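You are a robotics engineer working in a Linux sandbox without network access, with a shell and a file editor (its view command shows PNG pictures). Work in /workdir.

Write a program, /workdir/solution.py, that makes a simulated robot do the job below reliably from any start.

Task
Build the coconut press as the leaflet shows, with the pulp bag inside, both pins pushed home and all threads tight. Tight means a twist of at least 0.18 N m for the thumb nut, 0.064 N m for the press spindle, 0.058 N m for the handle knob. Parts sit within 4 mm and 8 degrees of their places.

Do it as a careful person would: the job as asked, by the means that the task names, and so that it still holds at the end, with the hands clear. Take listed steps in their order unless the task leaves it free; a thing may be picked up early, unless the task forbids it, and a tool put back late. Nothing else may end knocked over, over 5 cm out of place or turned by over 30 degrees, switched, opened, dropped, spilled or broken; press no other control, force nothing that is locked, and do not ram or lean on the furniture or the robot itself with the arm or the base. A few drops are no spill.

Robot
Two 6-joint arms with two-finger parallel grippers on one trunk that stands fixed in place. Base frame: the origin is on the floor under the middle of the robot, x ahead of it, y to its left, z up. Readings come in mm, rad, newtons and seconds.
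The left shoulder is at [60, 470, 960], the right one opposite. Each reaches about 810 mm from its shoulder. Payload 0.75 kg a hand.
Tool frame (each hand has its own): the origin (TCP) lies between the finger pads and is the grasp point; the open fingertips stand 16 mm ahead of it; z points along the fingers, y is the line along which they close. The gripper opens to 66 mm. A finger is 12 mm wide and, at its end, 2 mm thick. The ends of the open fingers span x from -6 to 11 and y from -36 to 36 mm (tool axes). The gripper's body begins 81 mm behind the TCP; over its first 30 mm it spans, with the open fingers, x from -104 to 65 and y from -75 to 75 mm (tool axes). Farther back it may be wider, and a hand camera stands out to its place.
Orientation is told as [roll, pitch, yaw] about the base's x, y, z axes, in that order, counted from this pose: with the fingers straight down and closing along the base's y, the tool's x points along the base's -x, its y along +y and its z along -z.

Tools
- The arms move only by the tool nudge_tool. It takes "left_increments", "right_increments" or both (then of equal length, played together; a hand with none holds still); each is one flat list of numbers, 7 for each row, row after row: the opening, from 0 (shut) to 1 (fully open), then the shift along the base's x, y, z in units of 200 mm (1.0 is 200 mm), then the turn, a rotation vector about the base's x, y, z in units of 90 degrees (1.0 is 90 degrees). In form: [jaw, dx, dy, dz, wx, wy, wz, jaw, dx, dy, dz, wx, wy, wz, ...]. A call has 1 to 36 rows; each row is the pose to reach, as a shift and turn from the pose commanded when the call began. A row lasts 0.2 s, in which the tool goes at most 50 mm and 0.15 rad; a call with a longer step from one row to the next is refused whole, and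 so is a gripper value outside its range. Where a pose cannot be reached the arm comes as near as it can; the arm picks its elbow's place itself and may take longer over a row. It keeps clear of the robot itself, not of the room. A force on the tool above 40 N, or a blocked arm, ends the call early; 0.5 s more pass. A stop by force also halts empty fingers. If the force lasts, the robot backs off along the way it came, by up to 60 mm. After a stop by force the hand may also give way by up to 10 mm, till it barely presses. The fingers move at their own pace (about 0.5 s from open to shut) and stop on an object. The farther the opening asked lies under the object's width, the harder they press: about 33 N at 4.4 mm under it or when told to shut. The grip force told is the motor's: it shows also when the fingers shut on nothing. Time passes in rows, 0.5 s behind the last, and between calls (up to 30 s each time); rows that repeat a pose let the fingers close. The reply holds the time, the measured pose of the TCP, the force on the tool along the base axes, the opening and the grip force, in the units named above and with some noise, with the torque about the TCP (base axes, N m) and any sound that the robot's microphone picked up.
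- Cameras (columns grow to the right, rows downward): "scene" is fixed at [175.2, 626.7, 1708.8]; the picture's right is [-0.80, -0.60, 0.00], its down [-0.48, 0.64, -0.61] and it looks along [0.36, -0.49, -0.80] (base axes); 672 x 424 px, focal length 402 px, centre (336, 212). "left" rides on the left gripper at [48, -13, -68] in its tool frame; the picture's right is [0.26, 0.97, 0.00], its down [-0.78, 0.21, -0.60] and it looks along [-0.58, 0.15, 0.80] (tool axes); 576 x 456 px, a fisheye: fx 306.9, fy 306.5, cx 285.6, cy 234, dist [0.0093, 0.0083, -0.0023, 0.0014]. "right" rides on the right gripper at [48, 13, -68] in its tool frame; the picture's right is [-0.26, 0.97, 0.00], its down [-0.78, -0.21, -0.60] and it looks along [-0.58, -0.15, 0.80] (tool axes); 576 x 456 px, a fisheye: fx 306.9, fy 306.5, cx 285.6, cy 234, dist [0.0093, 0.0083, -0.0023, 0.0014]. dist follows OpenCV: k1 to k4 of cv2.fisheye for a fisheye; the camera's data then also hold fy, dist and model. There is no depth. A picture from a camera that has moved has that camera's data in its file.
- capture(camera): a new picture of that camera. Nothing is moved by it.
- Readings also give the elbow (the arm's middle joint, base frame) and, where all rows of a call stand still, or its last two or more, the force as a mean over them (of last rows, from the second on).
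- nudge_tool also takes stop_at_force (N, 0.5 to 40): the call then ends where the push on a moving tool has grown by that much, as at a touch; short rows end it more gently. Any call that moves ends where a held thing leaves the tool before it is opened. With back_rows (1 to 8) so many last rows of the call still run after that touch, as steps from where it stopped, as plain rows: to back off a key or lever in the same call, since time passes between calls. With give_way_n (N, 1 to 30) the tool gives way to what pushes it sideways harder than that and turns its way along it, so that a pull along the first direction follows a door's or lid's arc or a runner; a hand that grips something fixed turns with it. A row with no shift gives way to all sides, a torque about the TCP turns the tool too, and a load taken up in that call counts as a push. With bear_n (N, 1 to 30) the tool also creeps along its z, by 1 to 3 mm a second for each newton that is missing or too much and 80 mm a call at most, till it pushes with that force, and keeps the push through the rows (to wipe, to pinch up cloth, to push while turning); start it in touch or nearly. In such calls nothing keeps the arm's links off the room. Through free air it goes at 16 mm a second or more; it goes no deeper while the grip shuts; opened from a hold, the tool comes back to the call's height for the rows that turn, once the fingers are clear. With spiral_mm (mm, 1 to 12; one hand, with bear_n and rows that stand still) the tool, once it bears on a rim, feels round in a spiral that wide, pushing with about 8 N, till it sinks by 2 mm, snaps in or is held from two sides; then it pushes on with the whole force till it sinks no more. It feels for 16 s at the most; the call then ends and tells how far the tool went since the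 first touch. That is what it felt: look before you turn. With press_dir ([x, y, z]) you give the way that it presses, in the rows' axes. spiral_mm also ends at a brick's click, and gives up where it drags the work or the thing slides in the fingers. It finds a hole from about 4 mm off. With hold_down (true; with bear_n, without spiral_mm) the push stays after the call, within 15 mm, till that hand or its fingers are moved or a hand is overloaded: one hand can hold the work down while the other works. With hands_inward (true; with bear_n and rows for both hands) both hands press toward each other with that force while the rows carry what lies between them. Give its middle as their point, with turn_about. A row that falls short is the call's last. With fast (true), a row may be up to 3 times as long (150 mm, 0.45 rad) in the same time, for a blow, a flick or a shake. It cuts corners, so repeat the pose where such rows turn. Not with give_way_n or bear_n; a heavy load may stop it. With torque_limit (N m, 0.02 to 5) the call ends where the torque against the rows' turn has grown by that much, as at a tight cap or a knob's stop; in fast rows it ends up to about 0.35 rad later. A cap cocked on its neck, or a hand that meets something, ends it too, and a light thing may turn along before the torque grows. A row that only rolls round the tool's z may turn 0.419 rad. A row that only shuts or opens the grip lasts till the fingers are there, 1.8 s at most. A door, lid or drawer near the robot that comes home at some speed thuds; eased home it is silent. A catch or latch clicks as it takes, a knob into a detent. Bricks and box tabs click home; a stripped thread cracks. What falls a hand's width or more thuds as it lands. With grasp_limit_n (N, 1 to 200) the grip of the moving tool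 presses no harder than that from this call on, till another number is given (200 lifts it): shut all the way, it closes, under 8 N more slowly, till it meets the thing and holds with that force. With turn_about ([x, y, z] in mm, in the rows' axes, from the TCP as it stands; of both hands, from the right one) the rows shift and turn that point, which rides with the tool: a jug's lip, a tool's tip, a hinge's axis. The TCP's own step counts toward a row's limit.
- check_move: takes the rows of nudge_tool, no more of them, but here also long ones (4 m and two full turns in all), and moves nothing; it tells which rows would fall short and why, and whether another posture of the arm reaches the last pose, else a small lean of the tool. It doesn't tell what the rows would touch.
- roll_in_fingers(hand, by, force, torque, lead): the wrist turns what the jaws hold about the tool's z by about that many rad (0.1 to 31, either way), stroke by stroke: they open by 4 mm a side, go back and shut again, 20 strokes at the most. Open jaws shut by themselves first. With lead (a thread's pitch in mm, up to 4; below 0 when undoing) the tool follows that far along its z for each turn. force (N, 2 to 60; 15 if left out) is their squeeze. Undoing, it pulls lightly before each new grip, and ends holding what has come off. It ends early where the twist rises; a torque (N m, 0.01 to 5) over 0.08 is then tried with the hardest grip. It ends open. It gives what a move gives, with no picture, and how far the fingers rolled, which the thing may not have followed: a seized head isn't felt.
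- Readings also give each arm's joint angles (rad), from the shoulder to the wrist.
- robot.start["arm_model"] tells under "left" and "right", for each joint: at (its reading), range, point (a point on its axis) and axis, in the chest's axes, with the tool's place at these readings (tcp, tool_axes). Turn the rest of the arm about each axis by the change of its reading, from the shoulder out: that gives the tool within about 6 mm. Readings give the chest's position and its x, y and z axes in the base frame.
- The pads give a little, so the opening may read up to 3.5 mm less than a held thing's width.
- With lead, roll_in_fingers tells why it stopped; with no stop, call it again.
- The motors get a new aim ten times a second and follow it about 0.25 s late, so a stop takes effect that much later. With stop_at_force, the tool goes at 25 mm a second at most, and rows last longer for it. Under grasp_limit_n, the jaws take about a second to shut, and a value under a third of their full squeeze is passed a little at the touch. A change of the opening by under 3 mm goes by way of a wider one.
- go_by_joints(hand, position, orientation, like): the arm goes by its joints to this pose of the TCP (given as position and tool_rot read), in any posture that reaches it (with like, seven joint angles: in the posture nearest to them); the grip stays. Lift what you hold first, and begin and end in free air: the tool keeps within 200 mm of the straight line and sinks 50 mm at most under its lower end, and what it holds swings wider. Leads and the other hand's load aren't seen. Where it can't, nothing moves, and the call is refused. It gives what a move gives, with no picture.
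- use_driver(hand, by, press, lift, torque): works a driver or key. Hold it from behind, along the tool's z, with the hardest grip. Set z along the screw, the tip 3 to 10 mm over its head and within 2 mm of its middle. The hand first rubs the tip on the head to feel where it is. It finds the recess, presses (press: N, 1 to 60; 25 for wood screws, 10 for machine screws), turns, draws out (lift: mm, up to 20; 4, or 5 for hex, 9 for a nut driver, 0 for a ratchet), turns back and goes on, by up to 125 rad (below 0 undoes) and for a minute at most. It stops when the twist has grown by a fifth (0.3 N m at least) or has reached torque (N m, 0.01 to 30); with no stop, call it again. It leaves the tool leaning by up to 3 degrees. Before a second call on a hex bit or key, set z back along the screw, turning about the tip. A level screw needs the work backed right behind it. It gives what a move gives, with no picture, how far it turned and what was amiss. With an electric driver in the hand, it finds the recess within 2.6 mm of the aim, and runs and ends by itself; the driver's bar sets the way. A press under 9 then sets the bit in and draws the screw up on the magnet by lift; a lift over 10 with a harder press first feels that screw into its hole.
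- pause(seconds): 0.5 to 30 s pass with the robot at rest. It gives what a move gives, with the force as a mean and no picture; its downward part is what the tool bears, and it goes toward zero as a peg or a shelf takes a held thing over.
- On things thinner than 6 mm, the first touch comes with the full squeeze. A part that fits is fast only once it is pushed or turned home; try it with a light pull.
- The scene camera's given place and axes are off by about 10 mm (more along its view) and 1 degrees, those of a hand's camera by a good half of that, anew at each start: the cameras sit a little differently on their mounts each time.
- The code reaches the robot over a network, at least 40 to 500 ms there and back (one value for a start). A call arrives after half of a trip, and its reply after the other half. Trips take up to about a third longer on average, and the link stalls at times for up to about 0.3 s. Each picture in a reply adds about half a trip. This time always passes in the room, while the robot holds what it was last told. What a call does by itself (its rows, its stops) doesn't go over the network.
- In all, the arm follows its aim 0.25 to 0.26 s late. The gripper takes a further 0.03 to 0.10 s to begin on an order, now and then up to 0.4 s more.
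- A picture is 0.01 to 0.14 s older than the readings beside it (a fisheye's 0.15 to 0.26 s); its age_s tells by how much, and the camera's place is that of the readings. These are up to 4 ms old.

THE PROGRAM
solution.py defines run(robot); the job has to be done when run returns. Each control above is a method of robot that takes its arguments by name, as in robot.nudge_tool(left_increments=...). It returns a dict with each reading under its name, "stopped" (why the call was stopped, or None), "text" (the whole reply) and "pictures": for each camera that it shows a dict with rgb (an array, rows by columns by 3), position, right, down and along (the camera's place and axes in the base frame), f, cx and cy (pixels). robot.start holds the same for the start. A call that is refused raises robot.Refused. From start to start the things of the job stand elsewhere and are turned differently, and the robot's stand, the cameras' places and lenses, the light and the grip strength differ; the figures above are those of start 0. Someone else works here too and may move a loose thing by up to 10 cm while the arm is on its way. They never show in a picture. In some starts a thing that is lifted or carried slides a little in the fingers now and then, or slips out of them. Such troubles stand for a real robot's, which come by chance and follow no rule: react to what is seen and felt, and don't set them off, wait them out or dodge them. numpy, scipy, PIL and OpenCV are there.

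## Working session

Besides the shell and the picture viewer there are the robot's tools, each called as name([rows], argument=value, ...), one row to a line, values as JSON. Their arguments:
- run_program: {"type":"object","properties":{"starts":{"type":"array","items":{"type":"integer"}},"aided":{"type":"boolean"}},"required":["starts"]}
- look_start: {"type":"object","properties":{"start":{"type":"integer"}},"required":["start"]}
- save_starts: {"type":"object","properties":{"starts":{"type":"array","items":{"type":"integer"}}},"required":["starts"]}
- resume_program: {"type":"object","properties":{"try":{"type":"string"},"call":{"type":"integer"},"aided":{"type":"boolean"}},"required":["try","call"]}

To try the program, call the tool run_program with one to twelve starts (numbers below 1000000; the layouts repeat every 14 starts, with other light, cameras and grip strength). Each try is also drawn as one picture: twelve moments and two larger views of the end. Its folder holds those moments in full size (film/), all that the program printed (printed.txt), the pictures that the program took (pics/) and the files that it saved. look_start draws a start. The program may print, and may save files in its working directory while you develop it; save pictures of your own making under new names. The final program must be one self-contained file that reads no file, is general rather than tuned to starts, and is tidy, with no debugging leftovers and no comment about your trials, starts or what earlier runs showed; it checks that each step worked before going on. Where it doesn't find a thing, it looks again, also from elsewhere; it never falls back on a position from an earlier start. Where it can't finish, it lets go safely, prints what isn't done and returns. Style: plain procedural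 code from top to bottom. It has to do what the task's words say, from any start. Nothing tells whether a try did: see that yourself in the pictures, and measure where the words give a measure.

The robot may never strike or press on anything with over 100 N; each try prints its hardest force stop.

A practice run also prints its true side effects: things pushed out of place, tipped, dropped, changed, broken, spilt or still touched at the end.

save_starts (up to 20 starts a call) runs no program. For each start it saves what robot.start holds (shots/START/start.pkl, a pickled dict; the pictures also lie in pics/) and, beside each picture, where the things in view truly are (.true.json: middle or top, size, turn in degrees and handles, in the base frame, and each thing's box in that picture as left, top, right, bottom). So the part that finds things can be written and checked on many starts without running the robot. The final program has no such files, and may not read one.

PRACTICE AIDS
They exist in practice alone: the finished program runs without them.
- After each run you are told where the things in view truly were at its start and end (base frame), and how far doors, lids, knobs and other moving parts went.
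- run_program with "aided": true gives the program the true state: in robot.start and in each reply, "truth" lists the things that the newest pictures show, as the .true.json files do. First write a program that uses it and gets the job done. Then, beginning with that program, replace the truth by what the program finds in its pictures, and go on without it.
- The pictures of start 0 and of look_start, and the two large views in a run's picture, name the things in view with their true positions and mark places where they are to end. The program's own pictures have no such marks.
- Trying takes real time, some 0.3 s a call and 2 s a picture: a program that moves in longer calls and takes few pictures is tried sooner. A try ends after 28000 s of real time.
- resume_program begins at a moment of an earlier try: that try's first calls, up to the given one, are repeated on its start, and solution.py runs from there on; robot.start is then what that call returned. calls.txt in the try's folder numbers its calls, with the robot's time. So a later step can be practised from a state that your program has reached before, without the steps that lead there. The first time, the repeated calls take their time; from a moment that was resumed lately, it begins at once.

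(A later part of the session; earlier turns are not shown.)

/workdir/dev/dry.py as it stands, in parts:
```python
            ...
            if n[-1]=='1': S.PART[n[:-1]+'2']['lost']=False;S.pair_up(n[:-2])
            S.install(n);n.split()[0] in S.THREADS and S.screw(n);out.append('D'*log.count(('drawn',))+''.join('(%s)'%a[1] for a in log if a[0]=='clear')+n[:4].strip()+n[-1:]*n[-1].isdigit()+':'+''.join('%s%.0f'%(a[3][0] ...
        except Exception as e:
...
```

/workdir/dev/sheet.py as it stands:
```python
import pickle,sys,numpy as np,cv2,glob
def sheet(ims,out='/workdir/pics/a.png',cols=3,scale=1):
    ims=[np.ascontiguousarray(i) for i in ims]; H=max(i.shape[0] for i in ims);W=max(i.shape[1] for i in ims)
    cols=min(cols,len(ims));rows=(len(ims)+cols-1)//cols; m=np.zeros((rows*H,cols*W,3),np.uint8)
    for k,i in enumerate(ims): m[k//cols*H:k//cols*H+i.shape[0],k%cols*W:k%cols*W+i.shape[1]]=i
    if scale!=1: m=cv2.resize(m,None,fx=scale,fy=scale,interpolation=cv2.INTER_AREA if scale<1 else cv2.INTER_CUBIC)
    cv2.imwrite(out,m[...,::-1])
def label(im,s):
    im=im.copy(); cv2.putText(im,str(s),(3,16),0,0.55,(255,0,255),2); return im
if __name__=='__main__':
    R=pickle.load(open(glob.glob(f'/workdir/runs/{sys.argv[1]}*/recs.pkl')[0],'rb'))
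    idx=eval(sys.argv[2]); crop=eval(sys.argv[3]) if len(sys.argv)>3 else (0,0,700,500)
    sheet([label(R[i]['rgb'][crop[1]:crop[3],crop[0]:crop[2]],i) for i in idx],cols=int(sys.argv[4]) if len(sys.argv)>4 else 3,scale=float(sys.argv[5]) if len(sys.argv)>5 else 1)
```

```bash
cd /workdir/src; cat e_move.py f_survey.py
```

```text
# ---------------------------------------------------------------- moving without bumping into things

FINGER_BALLS = np.array([(x, y, z, r) for xs, y, z, r in (
    ((-0.2, 3, 6.2), 1.5, 14.2, 1.8), ((-1.5, 3, 6.5), 3.2, 9, 3), ((-2.5, 6), 5.5, 1, 5), ((-5, 6), 9, -10, 7.5),
    ((-8, 7), 13, -22, 10), ((-12, 10), 15.5, -36, 11), ((-16, 0, 16), 18, -50, 12), ((-10, 10), 18, -64, 12))
    for x in xs])
HAND_BALLS = np.array([(0, y, -84, 24) for y in (-60, -30, 0, 30, 60)] + [
    (51, 14, -79, 20), (30, 10, -97, 22), (-92, 0, -114, 35), (-60, 0, -114, 34), (-10, 0, -110, 39), (0, 0, -155, 38),
    (0, 0, -200, 42)])
TRUNK = [box(181, 700, 0, 841)] + [tube(0, 108, 0, 970, SHOULDER[h][:2]) for h in HANDS]


def hand_balls(h, T, opening):
    """Centres and radii of balls that cover the hand, for a stack of tool poses."""
    finger = FINGER_BALLS + (0, min(opening, FULL_OPEN) / 2, 0, 0)
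    hand = np.vstack([finger, finger * (1, -1, 1, 1), HAND_BALLS * (1, SIDE[h], 1, 1)])
    return apply(T, hand[:, :3]), hand[:, 3]


def balls(h, q, opening):
    """The same for hand and forearm, for a stack of joint angles."""
    F = frames(h, q)
    hand, radii = hand_balls(h, F[6], opening)
    elbow, wrist = F[2][:, None, :3, 3], F[3][:, None, :3, 3]
    forearm = elbow + (wrist - elbow) * np.linspace(0, 0.85, 6)[:, None]
    return np.concatenate([hand, forearm], 1), np.r_[radii, np.full(6, 45)]


def balls_now(h):
    return balls(h, joints(h)[None], ARM[h]['width'])


def distance(points, solids):
    """Signed distance from points to the nearest of some solids."""
    nearest = np.full(points.shape[:-1], np.inf)
    for is_round, x, y, a, b, z0, z1 in solids:
        dx, dy = points[..., 0] - x, points[..., 1] - y
        r = np.hypot(dx, dy)
        sides = [np.maximum(r - b, a - r) if a else r - b] if is_round else [np.abs(dx) - a, np.abs(dy) - b]
        gaps = np.array(sides + [np.maximum(points[..., 2] - z1, z0 - points[..., 2])])
        nearest = np.minimum(nearest, norm(np.maximum(gaps, 0), axis=0) + np.minimum(gaps.max(0), 0))
    return nearest


def held(h):
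    return next((name for name, part in PART.items() if part['holder'] == h), None)


def gaps_to_room(points, radii, skip=()):
    """For each set of balls, its gap to the table, the wall, the trunk and every part that stands about."""
    gaps = [(gap - radii).min(1) for gap in (points[..., 2] - TABLE, points[..., 1] + 680, distance(points, TRUNK))]
    for name, part in PART.items():
        if name not in skip and not part['lost']:
            local = apply(inv(pose(name)), points)
            gap = norm(local, axis=-1) - shape_of(name)['radius'] - radii
            near = gap < 30
            gap[near] = distance(local[near], shape_of(name)['solids']) - np.broadcast_to(radii, gap.shape)[near]
            gaps.append(gap.min(1))
    return np.array(gaps)


def gap_between(one, other):
    (A, a), (B, b) = one, other
    square = (A * A).sum(-1)[..., None] + (B * B).sum(-1)[..., None, :] - 2 * A @ np.swapaxes(B, -1, -2)
    return (np.sqrt(np.maximum(square, 0)) - a[:, None] - b).min((-1, -2))


def clearance(h, q):
    """The least gap of the arm and its load to anything else, for a stack of joint angles."""
    points, radii = balls(h, q, ARM[h]['width'])
    load = held(h)
    if load:
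        edges = shape_of(load)['edges'][::2]
        points = np.concatenate([points, apply(forward(h, q) @ PART[load]['T'], edges[:, :3])], 1)
        radii = np.r_[radii, np.abs(edges[:, 6])]
    return np.minimum(gaps_to_room(points, radii, (load,)).min(0), gap_between((points, radii), balls_now(OTHER[h])))


def strain(h, T):
    """How awkward tool poses are for the arm; infinite where it cannot take them."""
    q, far = inverse(h, T)
    margin = np.concatenate([np.minimum(q - JOINT_LOW, JOINT_HIGH - q) / 0.12, (REACH - far[..., None]) / 14], -1)
    return np.where(margin.min(-1) > 0, np.exp(-np.maximum(margin, 0)).sum(-1) + 0.03 * (q[..., 3] ** 2), np.inf)


def effort(h, T, opening, skip=(), overlap=2.):
    """The strain of a stack of tool poses, and a cost for coming near things."""
    cost = strain(h, T)
    fine = np.isfinite(cost)
    if fine.any():
        gaps = gaps_to_room(*balls(h, inverse(h, T[fine])[0], opening), skip)
        nearness = (np.exp(-np.maximum(gaps, 0) / 4) + 3 * np.maximum(-gaps, 0)).sum(0)
        cost[fine] += np.where(gaps.min(0) > -overlap, nearness, np.inf)
    return cost


def blindness(h, T, name, ease=8):
    """A cost for tool poses from which little of a part falls in the free part of the picture."""
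    X = apply(inv(T @ camera_mount(h, np.zeros(6))) @ pose(name), shape_of(name)['edges'][::7, :3])
    across, down = np.abs(np.arctan2(X[..., 0], X[..., 2])), np.arctan2(X[..., 1], X[..., 2])
    return 5 * np.exp(-ease * np.mean((across < 0.9) & (down > -0.72) & (down < 0.35 * across - 0.1), axis=-1))


def find_route(h, start, end):
    """Joint angles to go through so as to keep clear; near its ends the way may be as tight as they are."""
    ends = np.array([start, end])
    tips, gaps, random = forward(h, ends)[:, :3, 3], clearance(h, ends), RIG['random']

    def is_free(a, b, slope):
        q = np.linspace(a, b, int(np.abs((b - a) * (45, 45, 35, 20, 20, 12)).max()) + 3)
        needed = gaps - 1.5 + slope * norm(forward(h, q)[:, None, :3, 3] - tips, axis=-1)
        return np.all(clearance(h, q) > np.minimum(needed.min(1), 170 * slope))

    def raised(q, rise, scatter):
        T = forward(h, q)
        inward = (SHOULDER[h] - T[:3, 3]) * (1, 1, 0)
        ways = np.array([UP, inward / norm(inward), -T[:3, 2], random.normal(size=3)])
        T = shift(rise * ((1, 0.25, 0, 0) + scatter * random.random(4) * (-1, 1, 1, 1)) @ ways) @ T
        return np.clip(inverse(h, T)[0], JOINT_LOW + (0, 0, 0.35, 0, 0, 0), JOINT_HIGH)

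    trees = [[start]], [[end]]
    for attempt in range(-1, 600):
        slope, side = 0.13 if attempt < 200 else 0.06, attempt % 2
        if attempt >= 0:
            branch = trees[side][random.integers(len(trees[side])) * (attempt > 7)]
            q = raised(branch[-1], (40, 80, 130, 190)[attempt // 2 % 4], attempt > 7)
            q = q + (ends[1 - side] - q) * random.random(6) * (len(branch) > 1)
            if not is_free(branch[-1], q, slope):
                continue
            trees[side].append(branch + [q])
        for other in sorted(trees[1 - side], key=lambda branch: norm(branch[-1] - trees[side][-1][-1]))[:3]:
            if is_free(trees[side][-1][-1], other[-1], slope):
                return (trees[side][-1] + other[::-1])[::1 - 2 * side]
    raise Failed('there is no free way for the %s arm' % h)


def travel(h, T):
    """Bring the tool to a pose through free air. Friction in a stretched arm can pass for a force, so it tries twice."""
    for _ in range(2):
        route = find_route(h, joints(h), inverse(h, T)[0])
        if send(h, np.vstack([joint_line(h, a, b, 0.7 if held(h) else 1) for a, b in zip(route, route[1:])]), 0.1):
            return
    raise Failed('the %s arm was stopped on its way' % h)


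def glide(h, T, step=10., touching=False):
    """Move the tool along a straight line; where it is meant to touch something, a stop is no failure."""
    for _ in range(3):
        start = tool(h)
        twist = twist_between(start, T)
        count = int(max(norm(twist[:3]), 150 * norm(twist[3:])) / step) + 2
        poses = np.array([twisted(start, twist * share) for share in np.r_[np.arange(1, count) / (count - 0.7), 1]])
        if send(h, inverse(h, poses)[0], 0 if touching else 0.15) or touching or norm((T - tool(h))[:3, 3]) < 4:
            return
    raise Failed('the %s arm was stopped' % h)


def trim(h, local, target, tolerance=0.5, loose_axis=(0, 0, 0)):
    """Bring a point that rides with the tool to its target: each big joint is urged harder till it creeps there."""
    urge, weight = np.full((3, 6), 0.75), np.eye(3) - 0.65 * np.outer(loose_axis, loose_axis)
    for attempt in range(10):
        point, q = at(tool(h), local), ARM[h]['read']
        miss, J = weight @ (target - point), weight @ jacobian(h, joints(h), point)[:3]
        note('  trim', target - point)  #DEV
        if norm(miss) < tolerance * (1 + attempt / 10):
            return
        steps = [np.linalg.lstsq(np.r_[J * (*use, 0, 0, 0), 25 * np.eye(6)], np.r_[miss, np.zeros(6)], rcond=None)[0].round(6)
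                 for use in np.ndindex(2, 2, 2)][1:]
        step = min(steps, key=lambda step: norm(miss - J @ step) + 0.25 * np.count_nonzero(step))
        way, used = np.sign(step), (np.sign(step).astype(int), np.arange(6))
        rest = q + lead(h, q, 0)
        kept = rest + np.clip(inverse(h, ARM[h]['command'])[0] - rest, -JOINT_FRICTION / 2, JOINT_FRICTION / 2)
        push = np.where(way, q + step + lead(h, q, way * urge[used]), kept)
        play(h, [push, push, np.where(way, rest + step / 2, kept)])
        short = way * (q + step - ARM[h]['read']) / (lead(h, q, 1) - lead(h, q, 0))
        urge[used] += np.clip(0.7 * short, -0.3, 0.25) + 0.05 * np.sign(short)


def park(h):
    if norm(tool(h)[:3, 3] - (260, -430 * SIDE[h], 1050)) > 30:
        travel(h, tool_pose((260, -430 * SIDE[h], 1050), 0, 0))


def view_poses(point, far, tilts):
    """Tool poses that have the point in the free part of the picture, at about that distance from the fingers."""
    heading, tilt, roll = np.meshgrid(np.arange(0, 360, 30), tilts, np.arange(0, 360, 45))
    return tool_pose(point, *(DEG * np.array([heading, tilt, roll]).reshape(3, -1))) @ shift((0.25 * far - 10, 0, -far))


def sameness(poses, pics):
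    return sum(2 * np.exp(-norm(poses[:, :3, :3] - pic['tool'][:3, :3], axis=(1, 2)))
               + 2 * np.exp(-3 * norm(poses[:, :3, 2] - pic['tool'][:3, 2], axis=1)) for pic in pics)


def look_at(point, far, hands=HANDS, unlike=()):
    """A picture of the point from an easy pose that differs from those of the given pictures."""
    poses = view_poses(point, far, (0, 15, 30, 45))
    costs = np.array([effort(h, poses, ARM[h]['width']) + effort(h, shift((0, 0, -15)) @ poses, FULL_OPEN)
                      + sameness(poses, unlike) + 2 * (1 + poses[:, 2, 2]) for h in hands])
    k, best = np.unravel_index(costs.argmin(), costs.shape)
    if not np.isfinite(costs.min()):
        raise Failed('no camera can be brought there')
    park(OTHER[hands[k]])
    travel(hands[k], poses[best])
    return snap(hands[k])


def side_views(h, point, names):
    """Two unlike poses from which this hand sees the named parts while the other hand works at the point."""
    poses = np.vstack([view_poses(point, far, (40, 55, 70, 85)) for far in (110, 150, 200)])
    cost = effort(h, shift(-20 * UP) @ poses, FULL_OPEN) + norm(poses[:, :3, 3] - point, axis=1) / 60
    poses, cost = poses[np.isfinite(cost)], cost[np.isfinite(cost)]
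    q = inverse(h, poses)[0]
    cost += sum(blindness(h, poses, name, 4) for name in names) + (poses[:, 2, 2] + 0.55) ** 2
    cost[(gap_between(balls(h, q, FULL_OPEN), balls_now(OTHER[h])) < 55) | (clearance(h, q) < 25)] = np.inf
    views = []
    while len(views) < 2 and np.isfinite(cost).any():
        views.append(poses[cost.argmin()])
        eyes = (at(poses, (48, 0, -68)) - point)[:, :2]
        cost += 4 * (eyes @ eyes[cost.argmin()] / norm(eyes, axis=1) / norm(eyes[cost.argmin()])) ** 2
    return views[::-1]


# ---------------------------------------------------------------- getting to know the table

SURVEY = [(330, -250, 1040, 0, 0, 0), (290, -70, 1010, 10, -10, 0), (420, -100, 1000, 70, 8, -25),
          (550, -120, 1010, 35, 22, -10), (550, -280, 1010, 0, 5, 0), (540, -450, 1010, 0, 0, -15),
          (400, -460, 1010, 90, -15, -90), (270, -470, 980, 0, -12, 0), (390, -420, 1000, 90, 22, 0),
          (580, -340, 1010, 0, 18, 160), (500, -110, 1010, 40, 25, 150), (350, -190, 960, 90, 0, 0)]
BY_SIZE = ['leaflet', 'pan', 'dish', 'barrel', 'bar', 'disc', 'bag', 'sieve', 'cup', 'handle', 'column 1', 'column 2',
           'pin 1', 'pin 2', 'nut 1', 'nut 2', 'knob', 'spindle', 'washer 1', 'washer 2']
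SURE = 0.43


def survey(hands=HANDS):
    """Pictures of the whole table; the list above is for the right hand, and is mirrored for the left."""
    pics = []
    for h in hands:
        park(OTHER[h])
        for x, y, z, heading, tilt, roll in SURVEY:
            T = tool_pose((x, SIDE[h] * y, z), SIDE[h] * heading * DEG, tilt * DEG, SIDE[h] * roll * DEG)
            if clearance(h, inverse(h, T[None])[0])[0] > 20:
                travel(h, T)
                pics.append(snap(h))
    return pics


def balance_colours(pics):
    """Take each camera's colour cast from the wood of the boards."""
    grid = np.stack(np.meshgrid(np.arange(-150, 151, 10), np.arange(-130, 131, 10), 10), -1).reshape(-1, 3)
    points = np.vstack([apply(pose(name), grid) for name in ('rack', 'board')])
    for h in HANDS:
        own = [(pic, pixels(pic, points)) for pic in pics if pic['hand'] == h]
        light = np.log(np.vstack([sample(pic['rgb'], uv)[sample(pic['clear'], uv)] for pic, uv in own]) + 8.)
        cast = np.median(light - light[:, 1:2], axis=0) - (0.21, 0, -0.33)
        ARM[h]['gain'] = np.exp(-1.07 * cast)
        for pic, _ in own:
            pic['rgb'] = balanced(pic['rgb'], ARM[h]['gain'])


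def circle_base(pics):
    """Pictures of the base from several sides, with each hand."""
    middle, views = guesses(pics, 'base', np.eye(4), 1)[0][:3, 3] + 30 * UP, []
    put('unknown', shift((560, -380, TABLE)), np.zeros(6))
    for h in HANDS[::-1]:
        own = []
        for far in (215, 200, 200, 190, 190):
            own.append(look_at(middle, far, (h,), own))
            observe(own[-1], 'fingers')
        views += own
    PART['unknown']['lost'] = True
    return views


def find_base(views):
    """Find the base in each picture by itself; how the findings differ tells the arms' errors."""
    cov, findings = np.diag([6, 6, 7, 0.03, 0.03, 0.04]) ** 2, []
    for pic in views:
        attend(pic)
        fits = [fit([pic], 'base', T @ turn(2, yaw), cov) for T in guesses([pic], 'base', np.eye(4), 2) for yaw in (0, np.pi)]
        T, _, match = fit([pic], 'base', max(fits, key=lambda result: result[2])[0], cov / 4)
        findings.append((match, pic, inv(pic['camera']) @ T))
    findings = ranked(findings)
    note('base', np.array([f[0] for f in findings]) * 10)  #DEV
    match, pic, seen = findings[0]
    if match < 0.55:
        raise Failed('the base was not found')
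    put('base', levelled(pic['camera'] @ seen, TABLE), 12 * FLAT)
    for match, pic, seen in findings:
        attend(pic)
        observe(pic, 'base', 0.58, seen if match > 0.62 else None)


def yaw_of(T):
    return np.arctan2(T[1, 0], T[0, 0])


def levelled(T, height):
    return shift((*T[:2, 3], height)) @ turn(2, yaw_of(T))


def review(pics, names, least=0.55):
    for pic in pics:
        attend(pic)
        for name in names:
            observe(pic, name, least)
    for pic in pics:
        attend(pic)
    return pics


def find_boards(pics):
    review(pics, [])
    wood = plan_view(pics, TABLE + 10, lambda rgb: likeness(rgb, 'wood')[..., None])[..., 0]
    outline = np.pad(np.pad(np.zeros((152, 132)), 4, constant_values=1), 4, constant_values=-1)
    for name, side in (('rack', -1), ('board', 1)):
        score = cv2.filter2D(wood * (side * MAP[..., 1] > 0), -1, outline, borderType=cv2.BORDER_CONSTANT)
        put(name, shift((*MAP.reshape(-1, 2)[score.argmax()] - CELL / 2, TABLE)), 5 * FLAT)
    review(pics, ['rack', 'board'], 0.62)
    FILTER['cov'] *= 4
    review(pics, ['fingers', 'base', 'rack', 'board'])


def calibrate():
    """Learn both arms' errors from the fingers, the base and the two boards. Gives the pictures taken."""
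    for h in HANDS:
        park(h)
        for opening in (25, 45, FULL_OPEN):
            set_jaw(h, opening)
            observe(snap(h), 'fingers')
    pics = survey()
    views = circle_base(pics)
    find_base(views)
    pics = views + sorted(pics, key=lambda pic: norm(pic['camera'][:2, 3] - pose('base')[:2, 3]))
    find_boards(pics)
    balance_colours(pics)
    return pics


def rests_of(name, fallen=False):
    """The ways in which a part may rest on a level place."""
    rests = {'leaflet': [turn(1, 30 * DEG)],
             'pin': [shift((50, 0, 15)) @ turn(1, -90 * DEG), shift((50, 0, 2)) @ turn(1, -81 * DEG)][:1 + fallen],
             'column': [np.eye(4), shift((90, 0, 7)) @ turn(1, -90 * DEG)][:1 + fallen],
             'spindle': [np.eye(4), shift((45, 0, 8)) @ turn(1, -84 * DEG)]}
    return rests.get(name.split()[0], [np.eye(4)])


def with_hole_found(pics, name, T):
    """A column's pose, turned by a quarter if need be: its faces mirror the wood, but its cross hole looks grey."""
    def greyness(U):
        faces = [(pic, *in_sight(pic, name, U, line((0, y, 21), (0, y, 48), 16)[:, :3])) for pic in pics for y in (-7.3, 7.3)]
        tints = [np.log(sample(pic['rgb'], uv) + 8.) @ (-1, 0, 1) for pic, _, uv, seen in faces if seen[5:].all()]
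        return sum(tint[:8].max() - tint[8:].max() for tint in tints) + 0.4 * abs(U[:3, 1] @ pose('rack')[:3, 0])

    note('hole', greyness(T), greyness(T @ turn(2, np.pi / 2)))  #DEV
    return max(T, T @ turn(2, np.pi / 2), key=greyness)


def glance(point, count):
    """Pictures of a place from several sides."""
    pics = []
    for _ in range(count):
        pics.append(steadied(look_at(point, 170, [h for h in HANDS if not held(h)], pics)))
    return pics


def look_round(name, poses):
    """Search close pictures for a part, at and round the given poses. Gives the best score and pose."""
    pics = glance(at(poses[0], shape_of(name)['paint'].mean(0)), 4)
    found = search(pics, name, rests_of(name, True), poses[0][:3, 3]) + [judge(pics, name, T) for T in poses]
    score, T = ranked(found)[0]
    note('LOCATE', name, score, T[:3, 3], T[2, 2])  #DEV
    return score, with_hole_found(pics, name, T) if name.startswith('column') else T, pics


def locate(name, poses=(), pics=None):
    """Find a part: round the given poses, else all over the table, with a close look at the likeliest places."""
    found = [look_round(name, poses)] if len(poses) else [(0,)]
    if found[0][0] < SURE:
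        pics = pics or review(survey(), ['rack', 'board', 'base'])
        for score, T in search(pics, name, rests_of(name, True))[:3]:
            if ranked(found)[0][0] < SURE and score > 0.22 and min(norm(T[:3, 3] - SHOULDER[h]) for h in HANDS) < 820:
                found.append(look_round(name, [T]))
    if ranked(found)[0][0] < (SURE if name.startswith('washer') else 0.3):
        PART[name].update(lost=name != 'base' and not PART[name]['built'], doubt=False)
        return False
    _, T, pics = ranked(found)[0]
    if name == 'base':
        change = levelled(T, TABLE) @ inv(pose(name))
        for part in [PART[name]] + [part for part in PART.values() if part['built']]:
            part.update(T=change @ part['T'], doubt=False)
        slacken(name, 3)
        review(pics, ['rack', 'board', 'base'])
    else:
        put(name, T, LOOSE)
    return True


def take_stock():
    """Find all parts, and look closely at those that are in doubt. One that lies hidden is sought when it is needed."""
    pics, unsure = calibrate(), []
    for name in BY_SIZE:
        score, T = search(pics, name, rests_of(name))[0]
        put(name, with_hole_found(pics, name, T) if name.startswith('column') else T, LOOSE)
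        PART[name]['lost'] = score < 0.25
        if score < SURE and name != 'leaflet':
            note('STOCK', name, score)  #DEV
            unsure.append(name)
    for name in unsure:
        locate(name, pics=review(pics, []))
    RIG['swapped'] = bool(pose('base')[0, 0] > 0)
```

```bash
cd /workdir/dev; cat why.py; cat off.py; cat t4.py; ls -la st4.pkl st11.pkl sv4.pkl; python why.py "[(8,'handle'),(11,'bar'),(1,'bar'),(4,'bar')]"
```

```text
from dry import *
for l,n in eval(sys.argv[1]):
    S,log=dry(l);S.draw_base_near()
    for m in S.ORDER[:S.ORDER.index(n)]:
        if m[-1]=='1': S.pair_up(m[:-2])
        S.put(m,S.seats(m)[0],S.LOOSE)
    if n[-1]=='1': S.pair_up(n[:-2])
    g=S.seats(n)[0];tl=S.HOLDS[n.split()[0]][1];print(l,n,S.pose(n)[:3,3],round(S.yaw_of(S.pose(n))*57.3),'->',g[:3,3],round(S.yaw_of(g)*57.3),'near',[(m,int(d)) for m in S.PART if m!=n and not S.PART[m]['lost'] for d in [S.distance(S.apply(S.inv(S.pose(m))@S.pose(n),S.shape_of(n)['edges'][:,:3]),S.shape_of(m)['solids'][m in('rack',):]).min()] if d<15])
    for h in S.HANDS:
        for w,T,lift in (('pick',S.pose(n),45*S.UP),('put',g,g[:3,2]*(S.FITS[n.split()[0]][0]+20))):
            c=S.grasp_costs(h,n,T,lift).min(0)
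            if np.isfinite(c).any(): print('  ',h,w,np.isfinite(c).sum(),[(int(k//len(tl)),int(tl[k%len(tl)]),int(c[k])) for k in np.argsort(c)[:5] if np.isfinite(c[k])])
            else:
                ps,ws,own=S.grasps(n);U=(T@ps).reshape(-1,4,4);st=S.strain(h,U)+S.strain(h,S.backed(U,45))+S.strain(h,S.shift(lift)@U);ok=np.isfinite(st)
                if ok.any():
                    old=S.PART[n];S.PART[n]=dict(old,T=T);G=S.gaps_to_room(*S.balls(h,S.inverse(h,U[ok])[0],ws[0]+7));S.PART[n]=old;k=G.min(0).argmax()
                    print('  ',h,w,'blocked',ok.sum(),(['table','wall','trunk']+[m for m in S.PART if not S.PART[m]['lost']])[G[:,k].argmin()],G[:,k].min().round(1))
from harness import *
from sheet import sheet,label
def runof(l): return f'0{"09" if l<12 else "10"}_start{l+14}'
def survey_pics(S,l):
    R=Replay(runof(l),S);S.start_up(R);pics=[];truth={}
    while R.n+1<len(R.L):
        n,kw,_=R.L[R.n+1]
        if n=='capture': pics.append(S.snap(kw['camera']));truth.update({(t['name'],round(t['centre'][0]/6),round(t['centre'][1]/6)):t for t in R.truth})
        else: S.take_reply(R.nudge_tool())
    return pics,list(truth.values())
def overlay(S,pic,items,scale=2,crop=None):
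    im=cv2.resize(pic['rgb'],None,fx=scale,fy=scale,interpolation=cv2.INTER_CUBIC)
    for k,(name,T) in enumerate(items):
        for u in S.expected_edges(pic,name,T)[0]: cv2.circle(im,(int(((u[0]+.5)*scale-.5)*8),int(((u[1]+.5)*scale-.5)*8)),7,[(255,0,255),(0,60,255),(255,255,0)][k%3],-1,cv2.LINE_AA,3)
    if crop is not None: im=im[max(0,int(crop[1]*scale)):int(crop[3]*scale),max(0,int(crop[0]*scale)):int(crop[2]*scale)]
    return im
def sv(S,l):
    pics,truth,A,P,F=pickle.load(open(f'/workdir/dev/sv{l}.pkl','rb'));S.ARM.update(A);S.PART.clear();S.PART.update(P);S.FILTER.update(F);return pics,truth
def crops(S,pics,P,n=2,half=40,scale=3):
    """n best crops round a point"""
    P=np.array([P],float);ok=[p for p in pics if S.sample(p['clear'],S.pixels(p,P))[0]]
    ok.sort(key=lambda p:S.norm(p['camera'][:3,3]-P));out=[]
    for p in ok[:n]:
        u=S.pixels(p,P)[0];out.append(cv2.resize(cv2.getRectSubPix(p['rgb'],(2*half,2*half),tuple(map(float,u))),None,fx=scale,fy=scale,interpolation=cv2.INTER_CUBIC))
    return out
def side(S,p,T,r,z0,z1,k=4,name=None):
    """picture laid on the plane through the part's axis that faces the camera; ticks every 10 mm"""
    e=S.at(S.inv(T),p['camera'][:3,3]);u=np.cross([0,0,1],e);u/=S.norm(u)
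    a,z=np.arange(-r,r,1/k),np.arange(z1,z0,-1/k)
    im=cv2.remap(p['rgb'],np.float32(S.pixels(p,S.apply(T,a[None,:,None]*u+z[:,None,None]*S.UP))),None,cv2.INTER_CUBIC)
    for t in range(-(-z0//10)*10,z1,10): y=int((z1-t)*k);im[y:y+1,:10]=255;im[y:y+1,int(r*k)-1:int(r*k)+2]=(255,0,255);cv2.putText(im,str(t),(10,y+4),0,.35,(255,255,0))
    for t in range(-(r//10)*10,r,10): im[:8,int((t+r)*k)]=255
    cv2.putText(im,'el%d'%np.degrees(np.arctan2(e[2]-(z0+z1)/2,S.norm(e[:2]))),(30,20),0,.4,(255,0,255))
    return im
def pack(ims,W=1200,out='/workdir/pics/a.png'):
    rows=[[]]
    for i in ims:
        if sum(j.shape[1] for j in rows[-1])+i.shape[1]>W: rows.append([])
        rows[-1].append(i)
    R=[np.hstack([np.pad(i,((0,max(j.shape[0] for j in r)-i.shape[0]),(0,0),(0,0))) for i in r]) for r in rows if r];w=max(r.shape[1] for r in R)
    cv2.imwrite(out,np.vstack([np.pad(r,((0,0),(0,w-r.shape[1]),(0,0))) for r in R])[...,::-1])
def seen_pics(S,run,pred):
    """(pic,name,T,match,call) for logged sightings"""
    n0=int(open(rundir(run)+'/n0').read());seen={}
    for s in stream(rundir(run)+'/seen.pkl'):
        if pred(s): seen.setdefault(s[0],[]).append(s)
    out=[];w={}
    for n,(name,kw,r) in enumerate(calls(run,False),n0):
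        if 'left_width' in r: w={h:r[h+'_width'] for h in S.HANDS}
        if name=='capture' and n in seen and len(seen[n])<8:
            h=kw['camera'];p=dict(r['pictures'][h]);T=S.shift(p['position']);T[:3,:3]=S.Rotation.from_matrix(np.c_[p['right'],p['down'],p['along']]).as_matrix()
            p.update(hand=h,width=w[h],read=S.inverse(h,T@S.inv(S.camera_mount(h,np.zeros(6))))[0],rgb=cv2.GaussianBlur(cv2.imdecode(p['rgb'],1),(0,0),.6));S.attend(p)
            for s in seen[n]: out.append((dict(p,camera=s[4]),s[1],s[3],s[2],n))
    return out
def flat(S,p,T,a0,a1,b0,b1,k):
    """picture laid on the x-y plane of T"""
    a,b=np.arange(a0,a1,1/k),np.arange(b1,b0,-1/k)
    im=cv2.remap(p['rgb'],np.float32(S.pixels(p,S.apply(T,np.stack(np.broadcast_arrays(a[None],b[:,None],0),-1)))),None,cv2.INTER_CUBIC);im=np.uint8(255*(im/255)**.7)
    for t in range(-(-b0//10)*10,b1,10): y=int((b1-t)*k);im[y:y+1,:10]=255;cv2.putText(im,str(t),(10,y+4),0,.35,(255,255,0))
    for t in range(-(-a0//10)*10,a1,10): im[:8,int((t-a0)*k)]=255
    return im
from off import *
S=load();ims=[]
for l in eval(sys.argv[1]):
    pics,truth=sv(S,l);t0=time.time();log=[];S.note=lambda *a,**k:log.append(a)
    out=[]
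    for p in pics: p['other arm']=(np.zeros((1,1,3)),np.ones(1))
    for n in S.BY_SIZE: sc,T=S.search(pics,n,S.rests_of(n))[0];S.put(n,S.with_hole_found(pics,n,T) if n[:3]=='col' else T,S.LOOSE);S.PART[n].update(score=sc,lost=sc<.25)
    for n in S.BY_SIZE:
        f=S.shape_of(n);c=S.at(S.pose(n),(0,0,(f['solids'][:,5].min()+f['solids'][:,6].max())/2))
        d=[S.norm((c-t['centre'])) for t in truth if n.split()[0] in t['name'].split()]
        (S.PART[n]['score']<.48 or d and min(d)>19) and out.append('%s%d%s'%(n[:3],100*S.PART[n]['score'],'(!%d)'%min(d) if d and min(d)>19 else ''))
    print(l,*out,round(time.time()-t0))
    for p in pics: p.pop('grain',0)
    pickle.dump((S.PART,S.FILTER,log),open(f'st{l}.pkl','wb'))
-rw-r--r-- 1 agent agent   254030 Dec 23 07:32 st11.pkl
-rw-r--r-- 1 agent agent   254008 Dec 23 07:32 st4.pkl
-rw-r--r-- 1 agent agent 25267208 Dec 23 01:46 sv4.pkl
8 handle [ 684.5 -103.3  740.7] 6 -> [445.6 -37.7 954.2] 0 near []
   left put 120 [(12, -35, 0), (11, -60, 0), (12, -40, 0), (1, 40, 0), (1, 35, 0)]
   right pick 9 [(5, 45, 4), (6, 35, 5), (6, 40, 6), (2, 35, 8), (8, -40, 8)]
   right put 246 [(11, -35, 0), (2, 35, 0), (11, -30, 0), (2, 30, 0), (2, 40, 0)]
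11 bar [ 699.7 -262.5  759.7] 89 -> [520.8  46.4 898.8] -13 near [('rack', 0)]
   left put 416 [(2, 30, 0), (2, 35, 0), (32, -35, 0), (32, -30, 0), (27, -35, 0)]
   right pick 37 [(0, 25, 3), (34, -25, 3), (34, -20, 3), (0, 20, 3), (0, 30, 3)]
1 bar [ 687.6 -154.7  747.9] 94 -> [461.6   3.6 898.6] 89 near [('rack', 5)]
   left put 420 [(32, -35, 0), (2, 35, 0), (2, 40, 0), (32, -30, 0), (32, -40, 0)]
   right pick 12 [(30, 10, 4), (31, 25, 5), (31, 20, 5), (30, 5, 5), (30, 15, 5)]
   right put 401 [(32, -35, 0), (2, 35, 0), (2, 40, 0), (32, -40, 0), (32, -30, 0)]
4 bar [ 653.2 -318.   742.8] 95 -> [408.5 -19.9 898.8] -85 near []
   left put 511 [(2, 25, 0), (2, 30, 0), (32, -30, 0), (2, 35, 0), (2, 20, 0)]
   right pick 380 [(0, 10, 1), (0, 5, 1), (0, 15, 1), (34, -5, 1), (34, -10, 1)]
   right put 641 [(2, 25, 0), (32, -25, 0), (2, 20, 0), (32, -20, 0), (2, 30, 0)]
```

```bash
cd /workdir/dev; sed -i "s/S.install(n);n.split()\[0\] in S.THREADS and S.screw(n);/S.build_in(n);/" dry.py; cat ../solution.py; cat R; cat L; cat ed.py
```

```text
import sys; sys.path.insert(0,'/workdir/dev')
from harness import *
@guarded
def run(robot): go(robot,*eval(open('/workdir/dev/from').read()))
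#!/bin/bash
# R run : short report
for d in /workdir/runs/$1*/; do echo "== $(basename $d)"; grep -E "PLACED|FAILED|TEXT|LOCATE|STOCK|STOPPED|wiggled|clear|TIGHT" $d/log.txt | python3 -c "
import sys,re
o=[]
for l in sys.stdin:
    w=l.split()
    if w[2]=='PLACED':
        a,b,c=map(float,w[-3:]);o.append(''.join(w[3:-3])+'@'+w[0]+('(%.1f,%.1f,%.0f)'%(a,b,c) if a>1.5 or abs(b)>1.5 or c>2.5 else ''))
    elif w[2]=='wiggled': o.append('~')
    else: o.append('<'+re.sub(r' +',' ',' '.join(w[:1]+w[2:]))[:90]+'>')
print(' '.join(o).replace('~ ','~')[:${2:-900}])"; done
#!/bin/bash
# L run from to [pattern]
awk -v a=$2 -v b=${3:-99999} '$1>=a && $1<=b' /workdir/runs/${1/_/_start}/log.txt | grep -v "saw fingers\|saw rack\|saw board" | grep -E "${4:-.}" | sed 's/\[ */[/g; s/  */ /g; s/ \]/]/g' | cut -d' ' -f1,3- | cut -c1-200
import glob,re
def _f(k): return glob.glob(f'/workdir/src/{k}_*.py')[0]
def rep(k,a,b,n=1):
    s=open(_f(k)).read();assert s.count(a)>=1 and (n==0 or s.count(a)==n),(k,a,s.count(a));open(_f(k),'w').write(s.replace(a,b))
def fn(k,name,new):
    """replace a whole top-level function"""
    s=open(_f(k)).read();a=s.index('\ndef '+name+'(')+1;m=re.search(r'\n\n\n(?=\S)',s[a:]);b=a+m.end() if m else len(s)
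    open(_f(k),'w').write(s[:a]+(new.strip('\n')+('\n\n\n' if m else '\n\n') if new else '')+s[b:])

def sh(name,new):
    s=open(_f('b')).read();a=s.index("    '%s': shape("%name);b=a+1+re.search(r"\n(    '\w+': shape|\})",s[a:]).start()
    open(_f('b'),'w').write(s[:a]+"    '%s': shape(%s),\n"%(name,new)+s[b:])
```

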